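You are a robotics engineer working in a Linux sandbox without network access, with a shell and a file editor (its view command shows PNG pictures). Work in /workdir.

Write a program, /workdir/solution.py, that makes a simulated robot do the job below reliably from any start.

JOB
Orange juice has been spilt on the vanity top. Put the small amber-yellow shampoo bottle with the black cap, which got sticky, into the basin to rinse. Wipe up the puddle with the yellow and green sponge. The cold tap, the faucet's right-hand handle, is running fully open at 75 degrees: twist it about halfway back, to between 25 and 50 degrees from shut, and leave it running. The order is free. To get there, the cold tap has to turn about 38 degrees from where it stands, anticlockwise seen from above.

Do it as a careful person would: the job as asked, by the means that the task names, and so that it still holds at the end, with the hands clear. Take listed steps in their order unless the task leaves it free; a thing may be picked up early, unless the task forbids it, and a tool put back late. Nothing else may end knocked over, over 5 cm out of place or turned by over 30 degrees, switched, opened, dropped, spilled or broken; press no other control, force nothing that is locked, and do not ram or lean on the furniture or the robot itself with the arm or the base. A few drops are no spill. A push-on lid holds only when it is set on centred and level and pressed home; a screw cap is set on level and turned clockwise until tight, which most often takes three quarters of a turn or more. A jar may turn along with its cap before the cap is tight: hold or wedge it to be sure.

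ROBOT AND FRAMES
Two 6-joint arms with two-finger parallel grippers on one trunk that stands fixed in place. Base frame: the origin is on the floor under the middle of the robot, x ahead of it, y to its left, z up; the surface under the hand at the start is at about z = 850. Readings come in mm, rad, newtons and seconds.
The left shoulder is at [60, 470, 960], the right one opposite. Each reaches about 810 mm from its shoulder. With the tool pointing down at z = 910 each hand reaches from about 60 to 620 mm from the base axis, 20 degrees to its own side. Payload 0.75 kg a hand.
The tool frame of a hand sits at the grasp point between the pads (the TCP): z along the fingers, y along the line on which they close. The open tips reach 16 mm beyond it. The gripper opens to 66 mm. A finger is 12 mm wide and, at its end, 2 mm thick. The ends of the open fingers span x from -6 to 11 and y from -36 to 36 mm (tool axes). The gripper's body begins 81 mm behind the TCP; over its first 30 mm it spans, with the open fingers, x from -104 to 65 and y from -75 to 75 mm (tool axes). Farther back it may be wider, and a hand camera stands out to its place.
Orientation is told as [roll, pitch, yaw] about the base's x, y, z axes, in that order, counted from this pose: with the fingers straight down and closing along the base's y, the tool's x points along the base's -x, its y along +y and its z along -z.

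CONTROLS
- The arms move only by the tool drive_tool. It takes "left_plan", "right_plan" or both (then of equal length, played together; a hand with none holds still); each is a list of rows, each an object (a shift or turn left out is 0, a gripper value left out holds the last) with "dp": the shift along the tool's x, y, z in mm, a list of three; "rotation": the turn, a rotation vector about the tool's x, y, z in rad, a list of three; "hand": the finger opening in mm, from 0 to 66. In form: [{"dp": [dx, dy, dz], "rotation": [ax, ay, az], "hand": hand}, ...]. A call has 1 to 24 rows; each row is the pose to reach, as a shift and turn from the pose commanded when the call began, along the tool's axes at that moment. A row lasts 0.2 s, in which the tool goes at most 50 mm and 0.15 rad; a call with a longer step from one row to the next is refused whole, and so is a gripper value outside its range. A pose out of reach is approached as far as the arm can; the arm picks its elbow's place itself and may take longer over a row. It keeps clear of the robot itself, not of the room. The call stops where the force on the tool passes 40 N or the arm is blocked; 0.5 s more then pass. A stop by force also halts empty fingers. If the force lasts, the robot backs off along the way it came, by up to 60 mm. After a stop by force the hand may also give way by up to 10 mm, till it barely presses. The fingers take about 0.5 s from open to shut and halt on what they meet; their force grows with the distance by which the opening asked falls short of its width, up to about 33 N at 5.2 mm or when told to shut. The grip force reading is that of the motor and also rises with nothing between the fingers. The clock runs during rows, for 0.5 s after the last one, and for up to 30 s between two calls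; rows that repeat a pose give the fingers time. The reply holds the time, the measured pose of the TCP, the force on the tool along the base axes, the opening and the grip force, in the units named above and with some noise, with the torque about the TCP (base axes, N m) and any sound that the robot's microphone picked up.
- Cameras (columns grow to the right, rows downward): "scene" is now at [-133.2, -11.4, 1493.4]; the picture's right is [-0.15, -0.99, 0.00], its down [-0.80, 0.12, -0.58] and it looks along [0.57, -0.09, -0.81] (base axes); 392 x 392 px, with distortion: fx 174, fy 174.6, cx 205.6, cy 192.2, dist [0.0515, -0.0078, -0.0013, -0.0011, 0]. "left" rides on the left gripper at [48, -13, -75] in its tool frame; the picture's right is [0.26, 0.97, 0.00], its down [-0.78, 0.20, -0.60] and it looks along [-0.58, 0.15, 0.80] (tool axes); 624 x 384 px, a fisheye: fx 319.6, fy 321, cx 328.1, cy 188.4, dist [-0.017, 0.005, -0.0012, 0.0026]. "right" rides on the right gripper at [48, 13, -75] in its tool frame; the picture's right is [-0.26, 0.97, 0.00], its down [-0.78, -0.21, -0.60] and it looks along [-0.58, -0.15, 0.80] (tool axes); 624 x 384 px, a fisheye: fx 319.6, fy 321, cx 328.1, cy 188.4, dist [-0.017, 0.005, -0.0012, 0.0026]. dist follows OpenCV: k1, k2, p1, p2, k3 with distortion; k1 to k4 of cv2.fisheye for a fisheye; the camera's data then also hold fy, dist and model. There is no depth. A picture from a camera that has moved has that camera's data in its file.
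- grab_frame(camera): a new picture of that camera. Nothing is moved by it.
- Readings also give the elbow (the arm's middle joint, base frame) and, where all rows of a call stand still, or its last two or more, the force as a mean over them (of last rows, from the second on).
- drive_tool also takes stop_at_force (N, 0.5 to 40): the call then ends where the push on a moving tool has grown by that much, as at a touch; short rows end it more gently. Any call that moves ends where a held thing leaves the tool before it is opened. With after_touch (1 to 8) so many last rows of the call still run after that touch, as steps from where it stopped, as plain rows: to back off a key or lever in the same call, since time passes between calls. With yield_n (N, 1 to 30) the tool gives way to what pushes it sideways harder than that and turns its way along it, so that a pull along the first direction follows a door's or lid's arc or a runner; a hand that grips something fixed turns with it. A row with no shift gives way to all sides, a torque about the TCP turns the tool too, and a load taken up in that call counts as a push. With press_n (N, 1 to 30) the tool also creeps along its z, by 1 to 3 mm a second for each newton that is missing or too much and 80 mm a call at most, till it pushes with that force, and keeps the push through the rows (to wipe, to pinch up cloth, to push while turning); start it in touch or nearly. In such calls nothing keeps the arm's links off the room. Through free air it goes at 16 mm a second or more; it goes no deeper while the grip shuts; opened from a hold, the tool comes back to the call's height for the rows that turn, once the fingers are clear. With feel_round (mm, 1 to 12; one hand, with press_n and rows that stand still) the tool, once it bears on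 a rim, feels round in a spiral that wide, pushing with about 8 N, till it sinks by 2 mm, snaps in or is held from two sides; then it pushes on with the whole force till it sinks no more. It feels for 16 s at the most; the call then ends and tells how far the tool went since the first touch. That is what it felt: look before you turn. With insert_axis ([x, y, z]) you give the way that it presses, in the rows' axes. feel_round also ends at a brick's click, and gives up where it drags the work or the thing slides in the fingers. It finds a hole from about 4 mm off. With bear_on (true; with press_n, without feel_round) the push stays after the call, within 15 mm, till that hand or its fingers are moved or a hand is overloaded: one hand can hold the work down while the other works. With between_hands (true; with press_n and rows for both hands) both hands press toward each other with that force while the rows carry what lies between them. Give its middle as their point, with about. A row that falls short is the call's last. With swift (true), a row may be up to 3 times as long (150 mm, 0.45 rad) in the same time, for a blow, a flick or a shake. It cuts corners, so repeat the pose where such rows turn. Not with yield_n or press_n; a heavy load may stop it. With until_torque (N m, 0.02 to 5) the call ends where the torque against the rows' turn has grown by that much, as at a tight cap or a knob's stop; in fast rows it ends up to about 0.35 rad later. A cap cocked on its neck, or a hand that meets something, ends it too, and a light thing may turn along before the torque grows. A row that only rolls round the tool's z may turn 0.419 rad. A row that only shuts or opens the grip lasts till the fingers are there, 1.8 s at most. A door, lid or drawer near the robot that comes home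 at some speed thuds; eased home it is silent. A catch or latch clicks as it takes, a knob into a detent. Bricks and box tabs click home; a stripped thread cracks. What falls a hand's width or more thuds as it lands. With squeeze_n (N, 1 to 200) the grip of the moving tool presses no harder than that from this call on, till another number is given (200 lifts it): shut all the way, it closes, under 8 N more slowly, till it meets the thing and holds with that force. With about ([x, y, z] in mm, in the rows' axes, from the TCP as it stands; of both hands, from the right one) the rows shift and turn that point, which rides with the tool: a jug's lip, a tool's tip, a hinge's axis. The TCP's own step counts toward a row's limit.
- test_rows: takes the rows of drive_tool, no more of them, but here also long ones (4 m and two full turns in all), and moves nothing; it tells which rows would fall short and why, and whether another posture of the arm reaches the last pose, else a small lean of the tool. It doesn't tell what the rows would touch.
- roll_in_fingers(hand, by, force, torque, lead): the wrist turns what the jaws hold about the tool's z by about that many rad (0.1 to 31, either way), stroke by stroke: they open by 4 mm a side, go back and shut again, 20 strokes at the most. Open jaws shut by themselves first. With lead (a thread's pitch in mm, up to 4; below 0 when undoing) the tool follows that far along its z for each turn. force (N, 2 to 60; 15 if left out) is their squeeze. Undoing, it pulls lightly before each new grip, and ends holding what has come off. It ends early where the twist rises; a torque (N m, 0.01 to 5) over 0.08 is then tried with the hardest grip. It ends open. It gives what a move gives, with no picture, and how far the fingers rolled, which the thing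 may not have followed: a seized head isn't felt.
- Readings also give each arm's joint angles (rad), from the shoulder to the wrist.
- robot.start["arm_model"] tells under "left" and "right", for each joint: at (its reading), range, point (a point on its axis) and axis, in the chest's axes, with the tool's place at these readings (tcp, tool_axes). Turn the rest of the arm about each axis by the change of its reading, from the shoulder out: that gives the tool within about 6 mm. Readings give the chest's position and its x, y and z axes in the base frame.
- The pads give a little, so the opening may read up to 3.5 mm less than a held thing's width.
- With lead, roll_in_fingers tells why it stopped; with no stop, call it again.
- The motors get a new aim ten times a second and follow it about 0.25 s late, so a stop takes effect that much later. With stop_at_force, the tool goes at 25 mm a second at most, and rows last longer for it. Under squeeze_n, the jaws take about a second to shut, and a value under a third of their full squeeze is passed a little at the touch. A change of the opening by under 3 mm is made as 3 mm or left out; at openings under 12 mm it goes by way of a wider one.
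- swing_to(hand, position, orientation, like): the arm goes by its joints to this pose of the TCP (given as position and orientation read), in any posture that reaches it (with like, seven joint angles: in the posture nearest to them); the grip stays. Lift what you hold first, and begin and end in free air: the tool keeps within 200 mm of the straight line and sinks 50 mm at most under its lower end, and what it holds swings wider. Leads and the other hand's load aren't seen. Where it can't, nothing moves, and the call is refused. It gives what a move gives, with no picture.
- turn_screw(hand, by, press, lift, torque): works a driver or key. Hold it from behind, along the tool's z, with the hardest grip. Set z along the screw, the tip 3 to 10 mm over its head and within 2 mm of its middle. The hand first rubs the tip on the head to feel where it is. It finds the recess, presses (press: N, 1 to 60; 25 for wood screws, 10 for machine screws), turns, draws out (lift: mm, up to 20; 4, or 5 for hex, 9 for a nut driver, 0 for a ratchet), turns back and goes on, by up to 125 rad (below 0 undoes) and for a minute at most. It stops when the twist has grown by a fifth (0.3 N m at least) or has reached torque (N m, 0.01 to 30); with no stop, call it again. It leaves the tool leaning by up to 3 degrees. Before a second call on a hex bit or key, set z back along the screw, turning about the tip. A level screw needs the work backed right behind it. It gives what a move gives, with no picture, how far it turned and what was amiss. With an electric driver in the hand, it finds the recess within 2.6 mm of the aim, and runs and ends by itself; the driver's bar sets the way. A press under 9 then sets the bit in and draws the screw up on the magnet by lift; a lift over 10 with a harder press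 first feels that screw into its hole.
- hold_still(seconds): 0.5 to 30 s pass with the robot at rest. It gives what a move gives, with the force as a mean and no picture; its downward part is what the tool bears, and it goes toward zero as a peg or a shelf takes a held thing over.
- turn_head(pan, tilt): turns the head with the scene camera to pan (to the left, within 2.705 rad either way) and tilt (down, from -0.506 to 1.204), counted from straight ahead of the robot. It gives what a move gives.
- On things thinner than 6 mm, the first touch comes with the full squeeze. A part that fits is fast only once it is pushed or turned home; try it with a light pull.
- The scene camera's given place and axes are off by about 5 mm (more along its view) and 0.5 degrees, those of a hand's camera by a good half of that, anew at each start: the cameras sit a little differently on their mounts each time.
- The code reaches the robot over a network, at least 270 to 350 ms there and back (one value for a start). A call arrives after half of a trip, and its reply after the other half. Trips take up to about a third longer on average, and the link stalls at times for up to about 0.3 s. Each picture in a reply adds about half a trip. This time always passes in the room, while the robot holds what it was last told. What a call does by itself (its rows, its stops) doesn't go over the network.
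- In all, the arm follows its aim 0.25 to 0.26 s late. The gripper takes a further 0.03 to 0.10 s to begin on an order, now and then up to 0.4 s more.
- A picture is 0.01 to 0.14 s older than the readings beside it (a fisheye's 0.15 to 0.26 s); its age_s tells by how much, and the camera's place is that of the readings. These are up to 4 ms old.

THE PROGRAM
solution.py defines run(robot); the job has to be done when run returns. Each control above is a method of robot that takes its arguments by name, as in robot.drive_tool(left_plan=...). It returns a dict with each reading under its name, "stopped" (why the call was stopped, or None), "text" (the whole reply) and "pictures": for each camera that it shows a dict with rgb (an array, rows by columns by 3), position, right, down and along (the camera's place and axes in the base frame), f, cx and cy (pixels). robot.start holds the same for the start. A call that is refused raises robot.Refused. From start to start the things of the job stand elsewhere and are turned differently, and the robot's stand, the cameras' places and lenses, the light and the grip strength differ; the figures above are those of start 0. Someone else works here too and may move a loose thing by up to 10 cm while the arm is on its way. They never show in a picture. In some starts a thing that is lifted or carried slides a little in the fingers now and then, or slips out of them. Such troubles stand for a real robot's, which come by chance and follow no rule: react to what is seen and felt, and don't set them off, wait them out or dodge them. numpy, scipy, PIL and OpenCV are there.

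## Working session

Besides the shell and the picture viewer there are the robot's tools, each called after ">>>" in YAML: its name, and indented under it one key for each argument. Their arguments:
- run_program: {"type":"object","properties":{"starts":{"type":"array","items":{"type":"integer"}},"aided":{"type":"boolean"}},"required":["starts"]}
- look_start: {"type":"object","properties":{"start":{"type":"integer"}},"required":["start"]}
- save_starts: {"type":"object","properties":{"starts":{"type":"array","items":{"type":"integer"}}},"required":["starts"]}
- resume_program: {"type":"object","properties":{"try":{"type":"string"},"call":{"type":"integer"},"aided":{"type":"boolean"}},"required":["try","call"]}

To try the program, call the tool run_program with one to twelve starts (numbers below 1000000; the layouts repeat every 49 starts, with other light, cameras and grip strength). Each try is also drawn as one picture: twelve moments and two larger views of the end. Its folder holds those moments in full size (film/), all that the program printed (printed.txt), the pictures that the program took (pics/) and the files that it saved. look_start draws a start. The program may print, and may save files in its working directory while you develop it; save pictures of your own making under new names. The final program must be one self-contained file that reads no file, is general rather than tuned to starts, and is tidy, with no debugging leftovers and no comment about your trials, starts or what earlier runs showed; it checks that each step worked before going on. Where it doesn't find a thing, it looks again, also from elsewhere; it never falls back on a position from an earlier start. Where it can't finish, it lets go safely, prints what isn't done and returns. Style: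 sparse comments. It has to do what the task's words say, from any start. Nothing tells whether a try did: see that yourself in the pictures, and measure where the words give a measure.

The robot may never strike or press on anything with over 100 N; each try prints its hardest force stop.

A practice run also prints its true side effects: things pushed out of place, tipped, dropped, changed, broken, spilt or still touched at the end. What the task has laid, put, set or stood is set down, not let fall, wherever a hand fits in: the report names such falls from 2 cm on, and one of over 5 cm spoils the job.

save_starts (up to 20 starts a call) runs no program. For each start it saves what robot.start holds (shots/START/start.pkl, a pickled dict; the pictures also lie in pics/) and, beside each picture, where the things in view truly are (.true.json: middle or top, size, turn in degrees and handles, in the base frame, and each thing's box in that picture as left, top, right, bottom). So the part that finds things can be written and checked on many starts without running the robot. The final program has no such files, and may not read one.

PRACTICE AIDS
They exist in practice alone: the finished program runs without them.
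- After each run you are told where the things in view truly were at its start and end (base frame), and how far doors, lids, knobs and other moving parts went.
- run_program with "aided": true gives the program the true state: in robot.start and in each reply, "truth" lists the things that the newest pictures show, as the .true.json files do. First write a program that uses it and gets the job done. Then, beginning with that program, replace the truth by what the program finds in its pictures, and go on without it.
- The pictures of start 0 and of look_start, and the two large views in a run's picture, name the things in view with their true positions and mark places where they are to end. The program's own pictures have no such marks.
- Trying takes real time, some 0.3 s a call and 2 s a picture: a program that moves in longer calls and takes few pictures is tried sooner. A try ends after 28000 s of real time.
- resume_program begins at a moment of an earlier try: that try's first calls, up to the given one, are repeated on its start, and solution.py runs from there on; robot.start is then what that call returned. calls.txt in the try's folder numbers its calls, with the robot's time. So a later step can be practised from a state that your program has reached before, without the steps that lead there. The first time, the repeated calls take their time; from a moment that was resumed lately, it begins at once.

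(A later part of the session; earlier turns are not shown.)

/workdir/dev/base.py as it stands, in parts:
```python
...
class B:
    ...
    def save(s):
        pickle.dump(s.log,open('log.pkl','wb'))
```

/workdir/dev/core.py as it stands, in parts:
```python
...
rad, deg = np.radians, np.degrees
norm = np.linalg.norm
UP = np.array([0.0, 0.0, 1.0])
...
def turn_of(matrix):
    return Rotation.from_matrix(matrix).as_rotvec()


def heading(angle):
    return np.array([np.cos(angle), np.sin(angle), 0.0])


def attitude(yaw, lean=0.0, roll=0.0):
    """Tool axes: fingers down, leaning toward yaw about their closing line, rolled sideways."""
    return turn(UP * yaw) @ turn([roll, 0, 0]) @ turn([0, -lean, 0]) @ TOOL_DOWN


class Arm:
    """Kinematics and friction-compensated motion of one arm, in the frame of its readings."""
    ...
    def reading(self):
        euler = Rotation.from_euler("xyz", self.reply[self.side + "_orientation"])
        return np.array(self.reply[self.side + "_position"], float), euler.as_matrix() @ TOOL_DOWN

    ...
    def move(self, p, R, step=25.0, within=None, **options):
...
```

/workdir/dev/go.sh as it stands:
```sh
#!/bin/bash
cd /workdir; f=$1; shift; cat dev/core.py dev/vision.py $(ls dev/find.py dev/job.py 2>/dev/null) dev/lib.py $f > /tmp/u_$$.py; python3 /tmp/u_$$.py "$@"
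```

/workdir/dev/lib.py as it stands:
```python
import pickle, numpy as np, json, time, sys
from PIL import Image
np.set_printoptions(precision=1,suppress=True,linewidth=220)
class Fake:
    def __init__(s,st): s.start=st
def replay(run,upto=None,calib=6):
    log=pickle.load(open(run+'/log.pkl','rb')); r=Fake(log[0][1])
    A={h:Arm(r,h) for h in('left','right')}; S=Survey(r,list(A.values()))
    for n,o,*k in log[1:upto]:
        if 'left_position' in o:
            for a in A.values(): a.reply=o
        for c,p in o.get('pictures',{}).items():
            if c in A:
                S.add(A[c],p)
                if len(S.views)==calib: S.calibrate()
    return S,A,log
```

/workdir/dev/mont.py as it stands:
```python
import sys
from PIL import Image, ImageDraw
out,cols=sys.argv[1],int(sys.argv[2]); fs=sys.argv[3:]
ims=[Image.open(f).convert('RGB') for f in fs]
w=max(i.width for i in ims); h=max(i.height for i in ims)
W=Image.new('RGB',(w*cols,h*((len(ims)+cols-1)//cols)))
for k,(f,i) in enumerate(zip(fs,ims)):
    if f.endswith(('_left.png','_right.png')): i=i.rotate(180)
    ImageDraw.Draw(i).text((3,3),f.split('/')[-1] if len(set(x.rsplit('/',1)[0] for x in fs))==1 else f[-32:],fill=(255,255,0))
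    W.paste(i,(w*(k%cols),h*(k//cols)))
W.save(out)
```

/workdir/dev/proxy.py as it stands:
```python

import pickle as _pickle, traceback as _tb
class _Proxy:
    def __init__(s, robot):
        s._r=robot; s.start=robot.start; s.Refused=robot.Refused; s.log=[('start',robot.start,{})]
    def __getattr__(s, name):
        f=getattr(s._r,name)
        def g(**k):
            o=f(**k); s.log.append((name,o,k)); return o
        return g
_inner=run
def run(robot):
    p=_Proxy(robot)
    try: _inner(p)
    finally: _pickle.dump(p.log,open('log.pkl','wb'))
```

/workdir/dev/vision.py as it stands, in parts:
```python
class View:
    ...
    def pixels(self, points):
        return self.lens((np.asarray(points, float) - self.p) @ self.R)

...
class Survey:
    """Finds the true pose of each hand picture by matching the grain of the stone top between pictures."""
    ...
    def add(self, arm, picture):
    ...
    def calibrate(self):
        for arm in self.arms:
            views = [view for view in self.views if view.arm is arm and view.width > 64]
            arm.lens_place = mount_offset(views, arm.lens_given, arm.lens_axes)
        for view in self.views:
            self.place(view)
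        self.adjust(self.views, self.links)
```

View /tmp/m.png

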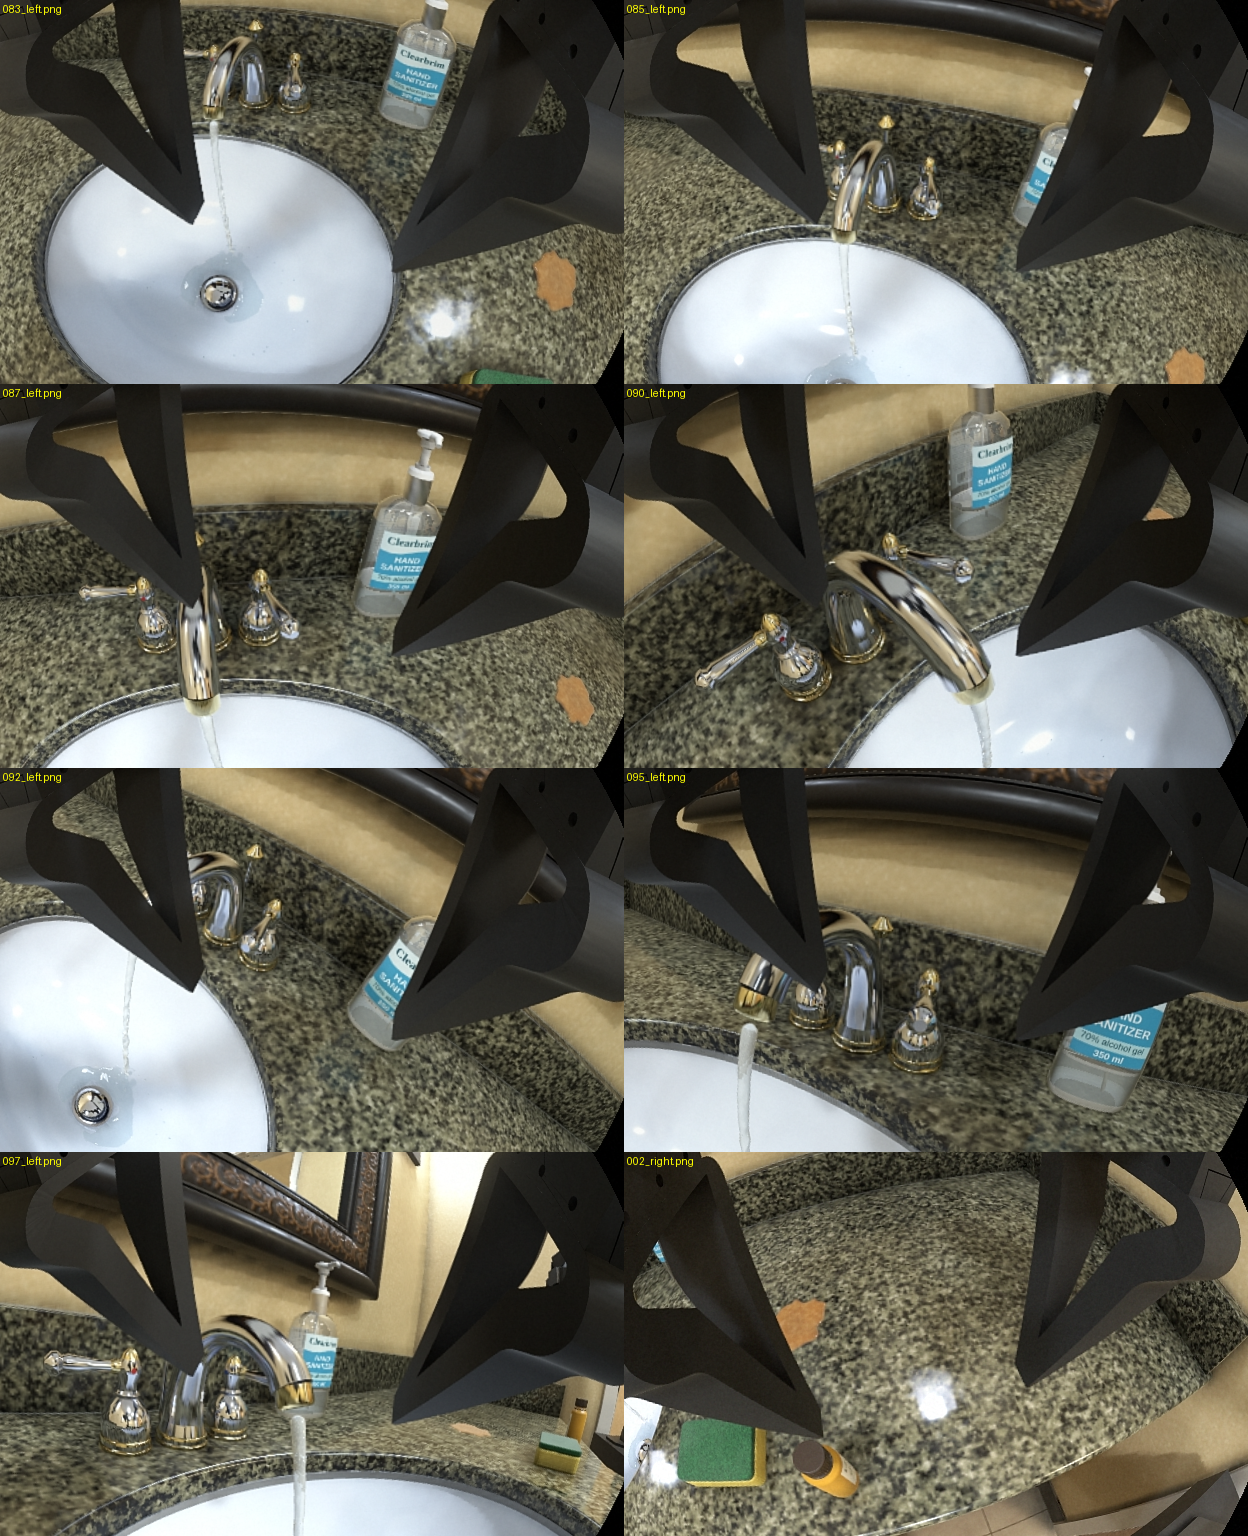

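```bash
cd /workdir && python3 - <<'E'
s=open('dev/core.py').read()
s+='''
    def pose(self):
        p, R = self.reading()
        return p + self.shift, self.twist @ R

    def go(self, p, R, **options):
        return self.move(p - self.shift, self.twist.T @ R, **options)

    def spare(self, p, R):
        """How much farther the wrist could reach at this true pose."""
        return 596 - norm(p - self.shift - 200 * self.twist.T @ R[:, 2] - self.shoulder)

    def grip(self, width, **options):
        self.reply = self.robot.drive_tool(**{self.side + "_plan": [{"hand": float(width)}] * 2}, **options)
'''
open('dev/core.py','w').write(s)
E
cat > dev/xc.py <<'E'

np.set_printoptions(precision=1,suppress=True,linewidth=200)
class X:
    def __init__(s,robot):
        s.robot=robot; s.L,s.R=Arm(robot,'left'),Arm(robot,'right'); s.S=Survey(robot,[s.L,s.R]); s.T={}
        s.note(robot.start)
    def note(s,r):
        t=r.get('truth',[])
        if isinstance(t,dict): t=t.get('things',t)
        for x in t: s.T[x['name']]=x
    def look(s,a):
        r=s.robot.grab_frame(camera=a.side); s.note(r); v=s.S.add(a,r['pictures'][a.side])
        print('  look',a.side,v.matched,'true',v.tool_p,'shift',v.shift,'twist',deg(turn_of(v.twist)))
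        return v
    def scene(s):
        r=s.robot.grab_frame(camera='scene'); s.note(r)
    def show(s,a,tag=''):
        r=a.reply; print(tag,a.side,'p',a.pose()[0],'F',r[a.side+'_force'],'w',a.width,'g',r[a.side+'_grasp_force'],r['stopped'],'t',r['clock'])
    def begin(s):
        s.R.go(np.array([330,-330,1060.]),attitude(rad(20))); s.look(s.R)
        s.L.go(np.array([330,220,1060.]),attitude(0)); s.look(s.L)
        s.R.go(np.array([380,-200,1060.]),attitude(rad(0))); s.look(s.R)
        s.L.go(np.array([450,150,1050.]),attitude(0)); s.look(s.L)
        s.S.calibrate()
E
cat > dev/x2.py <<'E'
def run(robot):
    x=X(robot); print(robot.start['truth']); x.begin(); L=x.L
    P=np.array(x.T['cold tap']['pivot'],float); P[2]=917
    def pose(a,back=0):
        F=P+48*heading(rad(a))-UP*7
        for yaw in np.arange(10,-30,-1):
            R=attitude(rad(yaw),rad(62)); p=F-R@[2.5,33,16]
            if L.spare(p,R)>4: break
        return p-back*R[:,2],R
    L.go(P+[-165,13,133],attitude(rad(-25),rad(15))); x.look(L); print(x.T['cold tap'])
    p,R=pose(178,70); L.go(p+UP*30,R); x.look(L)
    p,R=pose(178,35); L.go(p,R,within=2); x.look(L)
    p,R=pose(178); L.go(p,R,step=10,within=2); x.look(L); x.show(L); x.scene()
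    for a in range(184,228,7):
        p,R=pose(a); L.go(p,R,step=4); x.show(L,a); x.look(L); print('   want',p,'now',x.T['cold tap']['now'])
    for i in range(2):
        L.go(p,R,step=4); x.show(L,a); x.look(L); print('   want',p,'now',x.T['cold tap']['now'])
    p,R=pose(212); L.go(p,R,step=6)
    p,R=pose(212,70); L.go(p+UP*30,R); x.look(L)
    L.go(P+[-165,13,133],attitude(rad(-25),rad(15))); x.look(L); print(x.T['cold tap'])
    L.go(P+[-150,-30,120],attitude(rad(-5),rad(25))); x.look(L)
E
cat dev/core.py dev/vision.py dev/xc.py dev/x2.py dev/proxy.py > solution.py
```

```text
(no output)
```

>>> run_program:
  starts: [0]
  aided: true

```text
start 0: the program crashed; ended at 44 s after 39 calls; force stops 0; side effects: sponge was laid on the spill, not wiped over it; picture: runs/008_start0/film.png
truly, at the start (base frame, mm): small shampoo bottle middle [477.0, -236.0, 893.0], turned 89.0 degrees; basin top [513.0, 220.0, 682.0], turned -90.0 degrees; sponge middle [608.0, -70.0, 866.0]; cold tap middle [720.0, 160.0, 915.0], turned to 75.0 degrees (shut 0.0, open 75.0); lid middle [477.0, -236.0, 932.0], turned 89.0 degrees
truly, at the end (base frame, mm): small shampoo bottle middle [477.0, -236.0, 893.0], turned 89.0 degrees; basin top [513.0, 220.0, 682.0], turned -90.0 degrees; sponge middle [608.0, -70.0, 866.0]; cold tap middle [725.0, 150.0, 915.0], turned to 48.4 degrees (shut 0.0, open 75.0); lid middle [477.0, -236.0, 932.0], turned 89.0 degrees; hand sanitiser bottle middle [767.0, 11.0, 941.0], turned -98.0 degrees; sanitiser pump middle [763.0, 12.0, 1059.0], slid to -0.0 (shut 0.0, open 13.0); drain knob middle [774.0, 228.0, 930.0], slid to -0.0 (shut 0.0, open 30.0); hot tap middle [745.0, 304.0, 915.0], turned to 0.0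 degrees (shut 0.0, open 75.0); drain stopper middle [513.0, 220.0, 694.0], slid to 0.0 (shut 0.0, open 10.0)
truly, parts that move: cold tap turns from 0 (shut) to 75 (open) degrees: 75 at the start, 48.4 to 75 on the way, 48.4 at the end; drain stopper slides from 0 (shut) to 10 (open) mm: 0 at the start, 0 to 0 on the way, 0 at the end; hot tap turns from 0 (shut) to 75 (open) degrees: 0 at the start, 0 to 0 on the way, 0 at the end; sanitiser pump slides from 0 (shut) to 13 (open) mm: -0 at the start, -0 to -0 on the way, -0 at the end; drain knob slides from 0 (shut) to 30 (open) mm: -0 at the start, -0 to -0 on the way, -0 at the end
 917.6] shift [ 3.   4.9 -3.2] twist [-4.4  3.4  2.8]
   want [692.7 112.4 919.7] now 72.3
212 left p [695.  109.3 916.9] F [18.7, -17.7, -3.2] w 66.0 g 0.1 None t 32.1
  look left True true [695.7 109.6 917.1] shift [ 3.5  5.4 -2.7] twist [-4.5  3.5  2.7]
   want [694.3 107.6 919.7] now 65.7
219 left p [697.3 104.1 920.8] F [10.6, -9.7, -4.4] w 66.0 g 0.1 None t 34.0
  look left True true [698.1 103.4 921.3] shift [ 3.9  5.  -2.4] twist [-4.4  3.4  2.7]
   want [696.5 103.2 919.7] now 54.7
226 left p [700.1 100.2 919.2] F [13.3, -14.4, -3.1] w 66.0 g 0.1 None t 36.0
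  look left True true [700.9 100.2 919.5] shift [ 4.4  5.  -2.2] twist [-4.5  3.5  2.7]
   want [699.3  99.3 919.7] now 48.4
226 left p [698.3  97.8 918.3] F [-4.7, 5.4, -6.1] w 66.0 g 0.0 None t 37.8
  look left True true [698.   98.  918.8] shift [ 3.9  5.2 -2.4] twist [-4.4  3.4  2.5]
   want [699.3  99.3 919.7] now 48.4
226 left p [697.5  98.1 919.1] F [-13.0, 12.3, -1.8] w 66.0 g 0.0 None t 39.4
  look left True true [697.7  97.5 919.7] shift [ 3.7  4.3 -2. ] twist [-4.4  3.5  2.6]
   want [699.3  99.3 919.7] now 48.4
  look left True true [630.4 102.9 989.9] shift [2.  5.9 1.9] twist [-4.4  3.2  3.2]
Traceback (most recent call last):
  File "solution.py", line 393, in run
    try: _inner(p)
         ~~~~~~^^^
  File "solution.py", line 378, in run
    L.go(P+[-165,13,133],attitude(rad(-25),rad(15))); x.look(L); print(x.T['cold tap'])
    ~~~~^^^^^^^^^^^^^^^^^^^^^^^^^^^^^^^^^^^^^^^^^^^^
  File "solution.py", line 128, in go
    return self.move(p - self.shift, self.twist.T @ R, **options)
           ~~~~~~~~~^^^^^^^^^^^^^^^^^^^^^^^^^^^^^^^^^^^^^^^^^^^^^
  File "solution.py", line 114, in move
    stopped = self.drive(path[i:i + 24], **options)
  File "solution.py", line 98, in drive
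    self.reply = self.robot.drive_tool(**{self.side + "_plan": rows}, **options)
                 ~~~~~~~~~~~~~~~~~~~~~^^^^^^^^^^^^^^^^^^^^^^^^^^^^^^^^^^^^^^^^^^
  File "solution.py", line 388, in g
    o=f(**k); s.log.append((name,o,k)); return o
Refused: row 10 steps farther than a row can; nothing moved
```

```bash
cd /workdir && cat runs/008_start0/printed.txt | cut -c1-260 | head -40; ls runs/008_start0/pics | grep png | tr '\n' ' '; cd runs/008_start0/pics; python3 /workdir/dev/mont.py /tmp/m.png 2 $(ls *_left.png | sed -n '4,7p;10p;12p;14p;18p')
```

```text
[{'name': 'small shampoo bottle', 'centre': [477.0, -236.0, 893.0], 'size': [32.0, 32.0, 86.0], 'yaw': 89.0, 'tilt': 0, 'foot_top_z': [850.0, 936.0]}, {'name': 'basin', 'top': [513.0, 220.0, 682.0], 'size': [170.0, 137.0], 'yaw': -90.0}, {'name': 'sponge', 'ce
  look right True true [ 327.6 -319.7 1050.3] shift [ -4.4  14.7 -13.6] twist [ 6.7 -0.4 -2.8]
  look left True true [ 346.3  219.2 1067.2] shift [15.4 -1.   8.7] twist [-1.2  2.3  0.4]
  look right True true [ 376.4 -210.4 1063.3] shift [-6.7  3.2 -8.3] twist [ 6.5 -0.2 -2.5]
  look left True true [ 450.1  152.  1043.3] shift [16.   0.3  4.4] twist [-1.5  1.6 -0.7]
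  look left True true [ 571.7  186.  1008.7] shift [ 1.7  2.3 -0.3] twist [-3.4  2.3  0.7]
{'name': 'cold tap', 'centre': [720.0, 160.0, 915.0], 'handles': [[699.0, 155.0, 917.0]], 'moves': 'turns', 'axis': [0.0, 0.0, -1.0], 'pivot': [745.0, 167.0, 910.0], 'now': 75.0, 'shut_open': [0.0, 75.0]}
  look left True true [628.7 125.7 978.7] shift [ 1.9  7.1 -2.5] twist [-4.2  3.2  3.4]
  look left True true [660.5 129.5 935.1] shift [ 1.1  7.2 -2.5] twist [-4.1  3.1  3.3]
  look left True true [692.1 132.7 918.2] shift [ 3.   6.1 -3.8] twist [-4.2  3.2  3.2]
 left p [691.8 132.9 918. ] F [-20.7, 16.6, 2.5] w 66.0 g 0.1 None t 22.6
184 left p [689.5 125.8 920.2] F [-20.7, 19.4, 1.6] w 66.0 g 0.0 None t 24.9
  look left True true [689.7 125.3 920.4] shift [ 2.9  5.6 -3.5] twist [-4.3  3.3  3. ]
   want [690.1 128.9 919.7] now 75.0
191 left p [690.1 122.9 920.2] F [-20.6, 18.2, 2.6] w 66.0 g 0.1 None t 26.6
  look left True true [690.3 122.3 920.4] shift [ 2.6  5.1 -3.5] twist [-4.3  3.3  2.8]
   want [690.9 123.1 919.7] now 75.0
198 left p [691.5 117.  919.5] F [-15.1, 12.5, 3.3] w 66.0 g 0.0 None t 28.5
  look left True true [692.2 117.  919.7] shift [ 2.7  5.  -3.6] twist [-4.4  3.4  2.8]
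   want [691.7 117.5 919.7] now 75.0
205 left p [692.3 113.4 917.3] F [4.6, -6.2, -0.3] w 66.0 g 0.0 None t 30.3
  look left True true [693.2 113.7 917.6] shift [ 3.   4.9 -3.2] twist [-4.4  3.4  2.8]
   want [692.7 112.4 919.7] now 72.3
212 left p [695.  109.3 916.9] F [18.7, -17.7, -3.2] w 66.0 g 0.1 None t 32.1
  look left True true [695.7 109.6 917.1] shift [ 3.5  5.4 -2.7] twist [-4.5  3.5  2.7]
   want [694.3 107.6 919.7] now 65.7
219 left p [697.3 104.1 920.8] F [10.6, -9.7, -4.4] w 66.0 g 0.1 None t 34.0
  look left True true [698.1 103.4 921.3] shift [ 3.9  5.  -2.4] twist [-4.4  3.4  2.7]
   want [696.5 103.2 919.7] now 54.7
226 left p [700.1 100.2 919.2] F [13.3, -14.4, -3.1] w 66.0 g 0.1 None t 36.0
  look left True true [700.9 100.2 919.5] shift [ 4.4  5.  -2.2] twist [-4.5  3.5  2.7]
   want [699.3  99.3 919.7] now 48.4
226 left p [698.3  97.8 918.3] F [-4.7, 5.4, -6.1] w 66.0 g 0.0 None t 37.8
  look left True true [698.   98.  918.8] shift [ 3.9  5.2 -2.4] twist [-4.4  3.4  2.5]
   want [699.3  99.3 919.7] now 48.4
226 left p [697.5  98.1 919.1] F [-13.0, 12.3, -1.8] w 66.0 g 0.0 None t 39.4
  look left True true [697.7  97.5 919.7] shift [ 3.7  4.3 -2. ] twist [-4.4  3.5  2.6]
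   want [699.3  99.3 919.7] now 48.4
  look left True true [630.4 102.9 989.9] shift [2.  5.9 1.9] twist [-4.4  3.2  3.2]
Traceback (most recent call last):
000_left.png 000_right.png 000_scene.png 002_right.png 005_left.png 007_right.png 010_left.png 012_left.png 015_left.png 017_left.png 019_left.png 020_scene.png 022_left.png 024_left.png 026_left.png 029_left.png 031_left.png 034_left.png 036_left.png 038_left.png 041_left.png 044_left.png 
```

View /tmp/m.png

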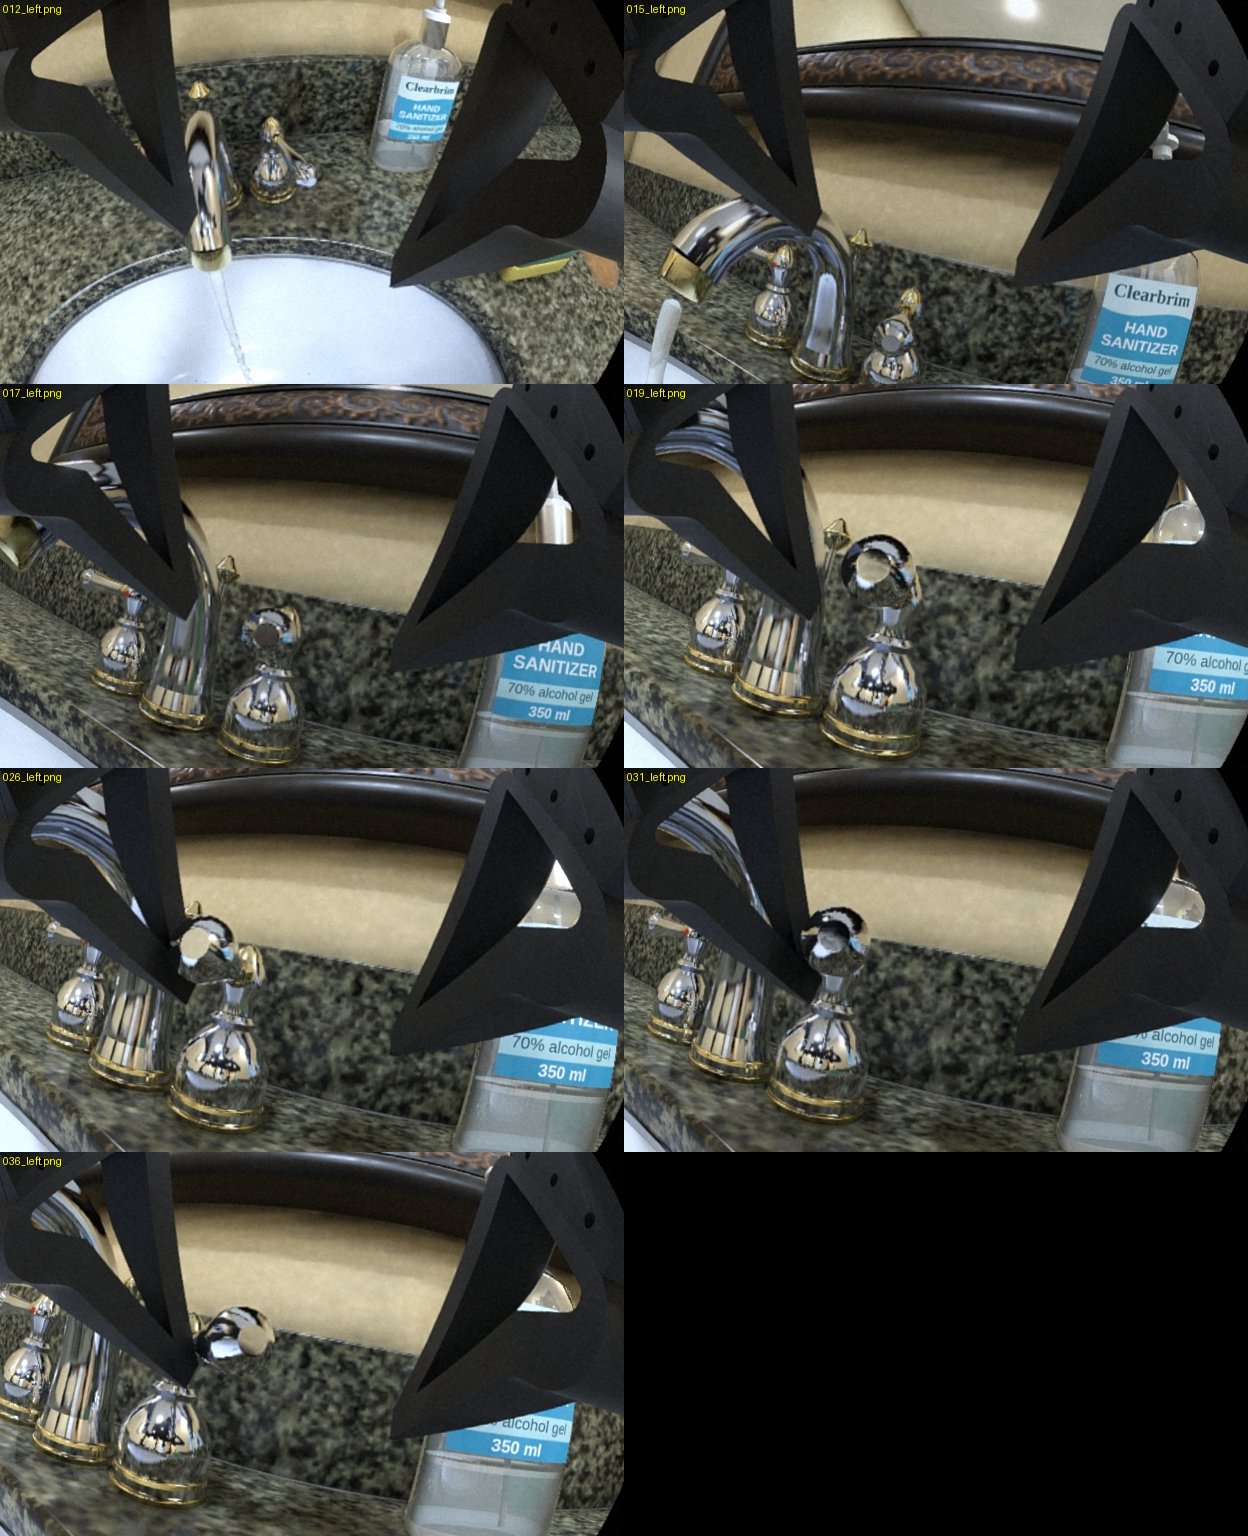

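```bash
cd /workdir && cat > dev/u3.py <<'E'
S,A,log=replay('runs/008_start0')
P=np.array([745,167,917.])
ims=[]
nows={}
for i,v in enumerate(S.views):
    if v.arm.side!='left' or i<6: continue
    k=2
    im=cv2.resize(v.rgb,None,fx=k,fy=k,interpolation=cv2.INTER_CUBIC)
    def dot(p,c): 
        u=(v.pixels(np.array(p))+0.5)*k-0.5; cv2.circle(im,tuple(int(round(a)) for a in u),2,c,-1)
    now={14:72.3,15:65.7,16:54.7}.get(i-0,75 if i<14 else 48.4)
    for r in range(0,70,10): dot(P+r*heading(rad(270-now)),(255,0,0))
    for z in range(850,940,10): dot([745,167,z],(0,255,0))
    for a in range(0,360,20): dot(np.array([745,167,850])+20*heading(rad(a)),(0,255,255))
    for s in(-1,1):
        for xx in(-2.1,7.5): dot(v.tool_p+v.tool_R@[xx,33*s,16],(255,0,255))
    c=((v.pixels(P+[-10,0,-20]))*k).astype(int); im=cv2.copyMakeBorder(im,300,300,300,300,0)[c[1]+50:c[1]+550,c[0]+50:c[0]+550][::-1,::-1].copy()
    cv2.putText(im,str(i),(5,20),0,.7,(255,255,0),2); ims.append(im)
    print(i,v.tool_p,v.shift,deg(turn_of(v.twist)),sum(len(l[2]) for l in S.links if v in l[:2]))
ims=[ims[i] for i in(0,1,2,3,6,7,8,9,10)]
Image.fromarray(np.vstack([np.hstack(ims[i:i+3]) for i in(0,3,6)])).save('/tmp/m.png')
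E
dev/go.sh dev/u3.py
```

```text
6 [ 571.7  186.  1008.7] [ 1.7  2.3 -0.3] [-3.4  2.3  0.7] 537
7 [628.7 125.7 978.7] [ 1.9  7.1 -2.5] [-4.2  3.2  3.4] 488
8 [660.5 129.5 935.1] [ 1.1  7.2 -2.5] [-4.1  3.1  3.3] 734
9 [692.1 132.7 918.2] [ 3.   6.1 -3.8] [-4.2  3.2  3.2] 1069
10 [689.7 125.3 920.4] [ 2.9  5.6 -3.5] [-4.3  3.3  3. ] 1472
11 [690.3 122.3 920.4] [ 2.6  5.1 -3.5] [-4.3  3.3  2.8] 1584
12 [692.2 117.  919.7] [ 2.7  5.  -3.6] [-4.4  3.4  2.8] 1721
13 [693.2 113.7 917.6] [ 3.   4.9 -3.2] [-4.4  3.4  2.8] 1792
14 [695.7 109.6 917.1] [ 3.5  5.4 -2.7] [-4.5  3.5  2.7] 1536
15 [698.1 103.4 921.3] [ 3.9  5.  -2.4] [-4.4  3.4  2.7] 1441
16 [700.9 100.2 919.5] [ 4.4  5.  -2.2] [-4.5  3.5  2.7] 1354
17 [698.   98.  918.8] [ 3.9  5.2 -2.4] [-4.4  3.4  2.5] 1178
18 [697.7  97.5 919.7] [ 3.7  4.3 -2. ] [-4.4  3.5  2.6] 1115
19 [630.4 102.9 989.9] [2.  5.9 1.9] [-4.4  3.2  3.2] 322
```

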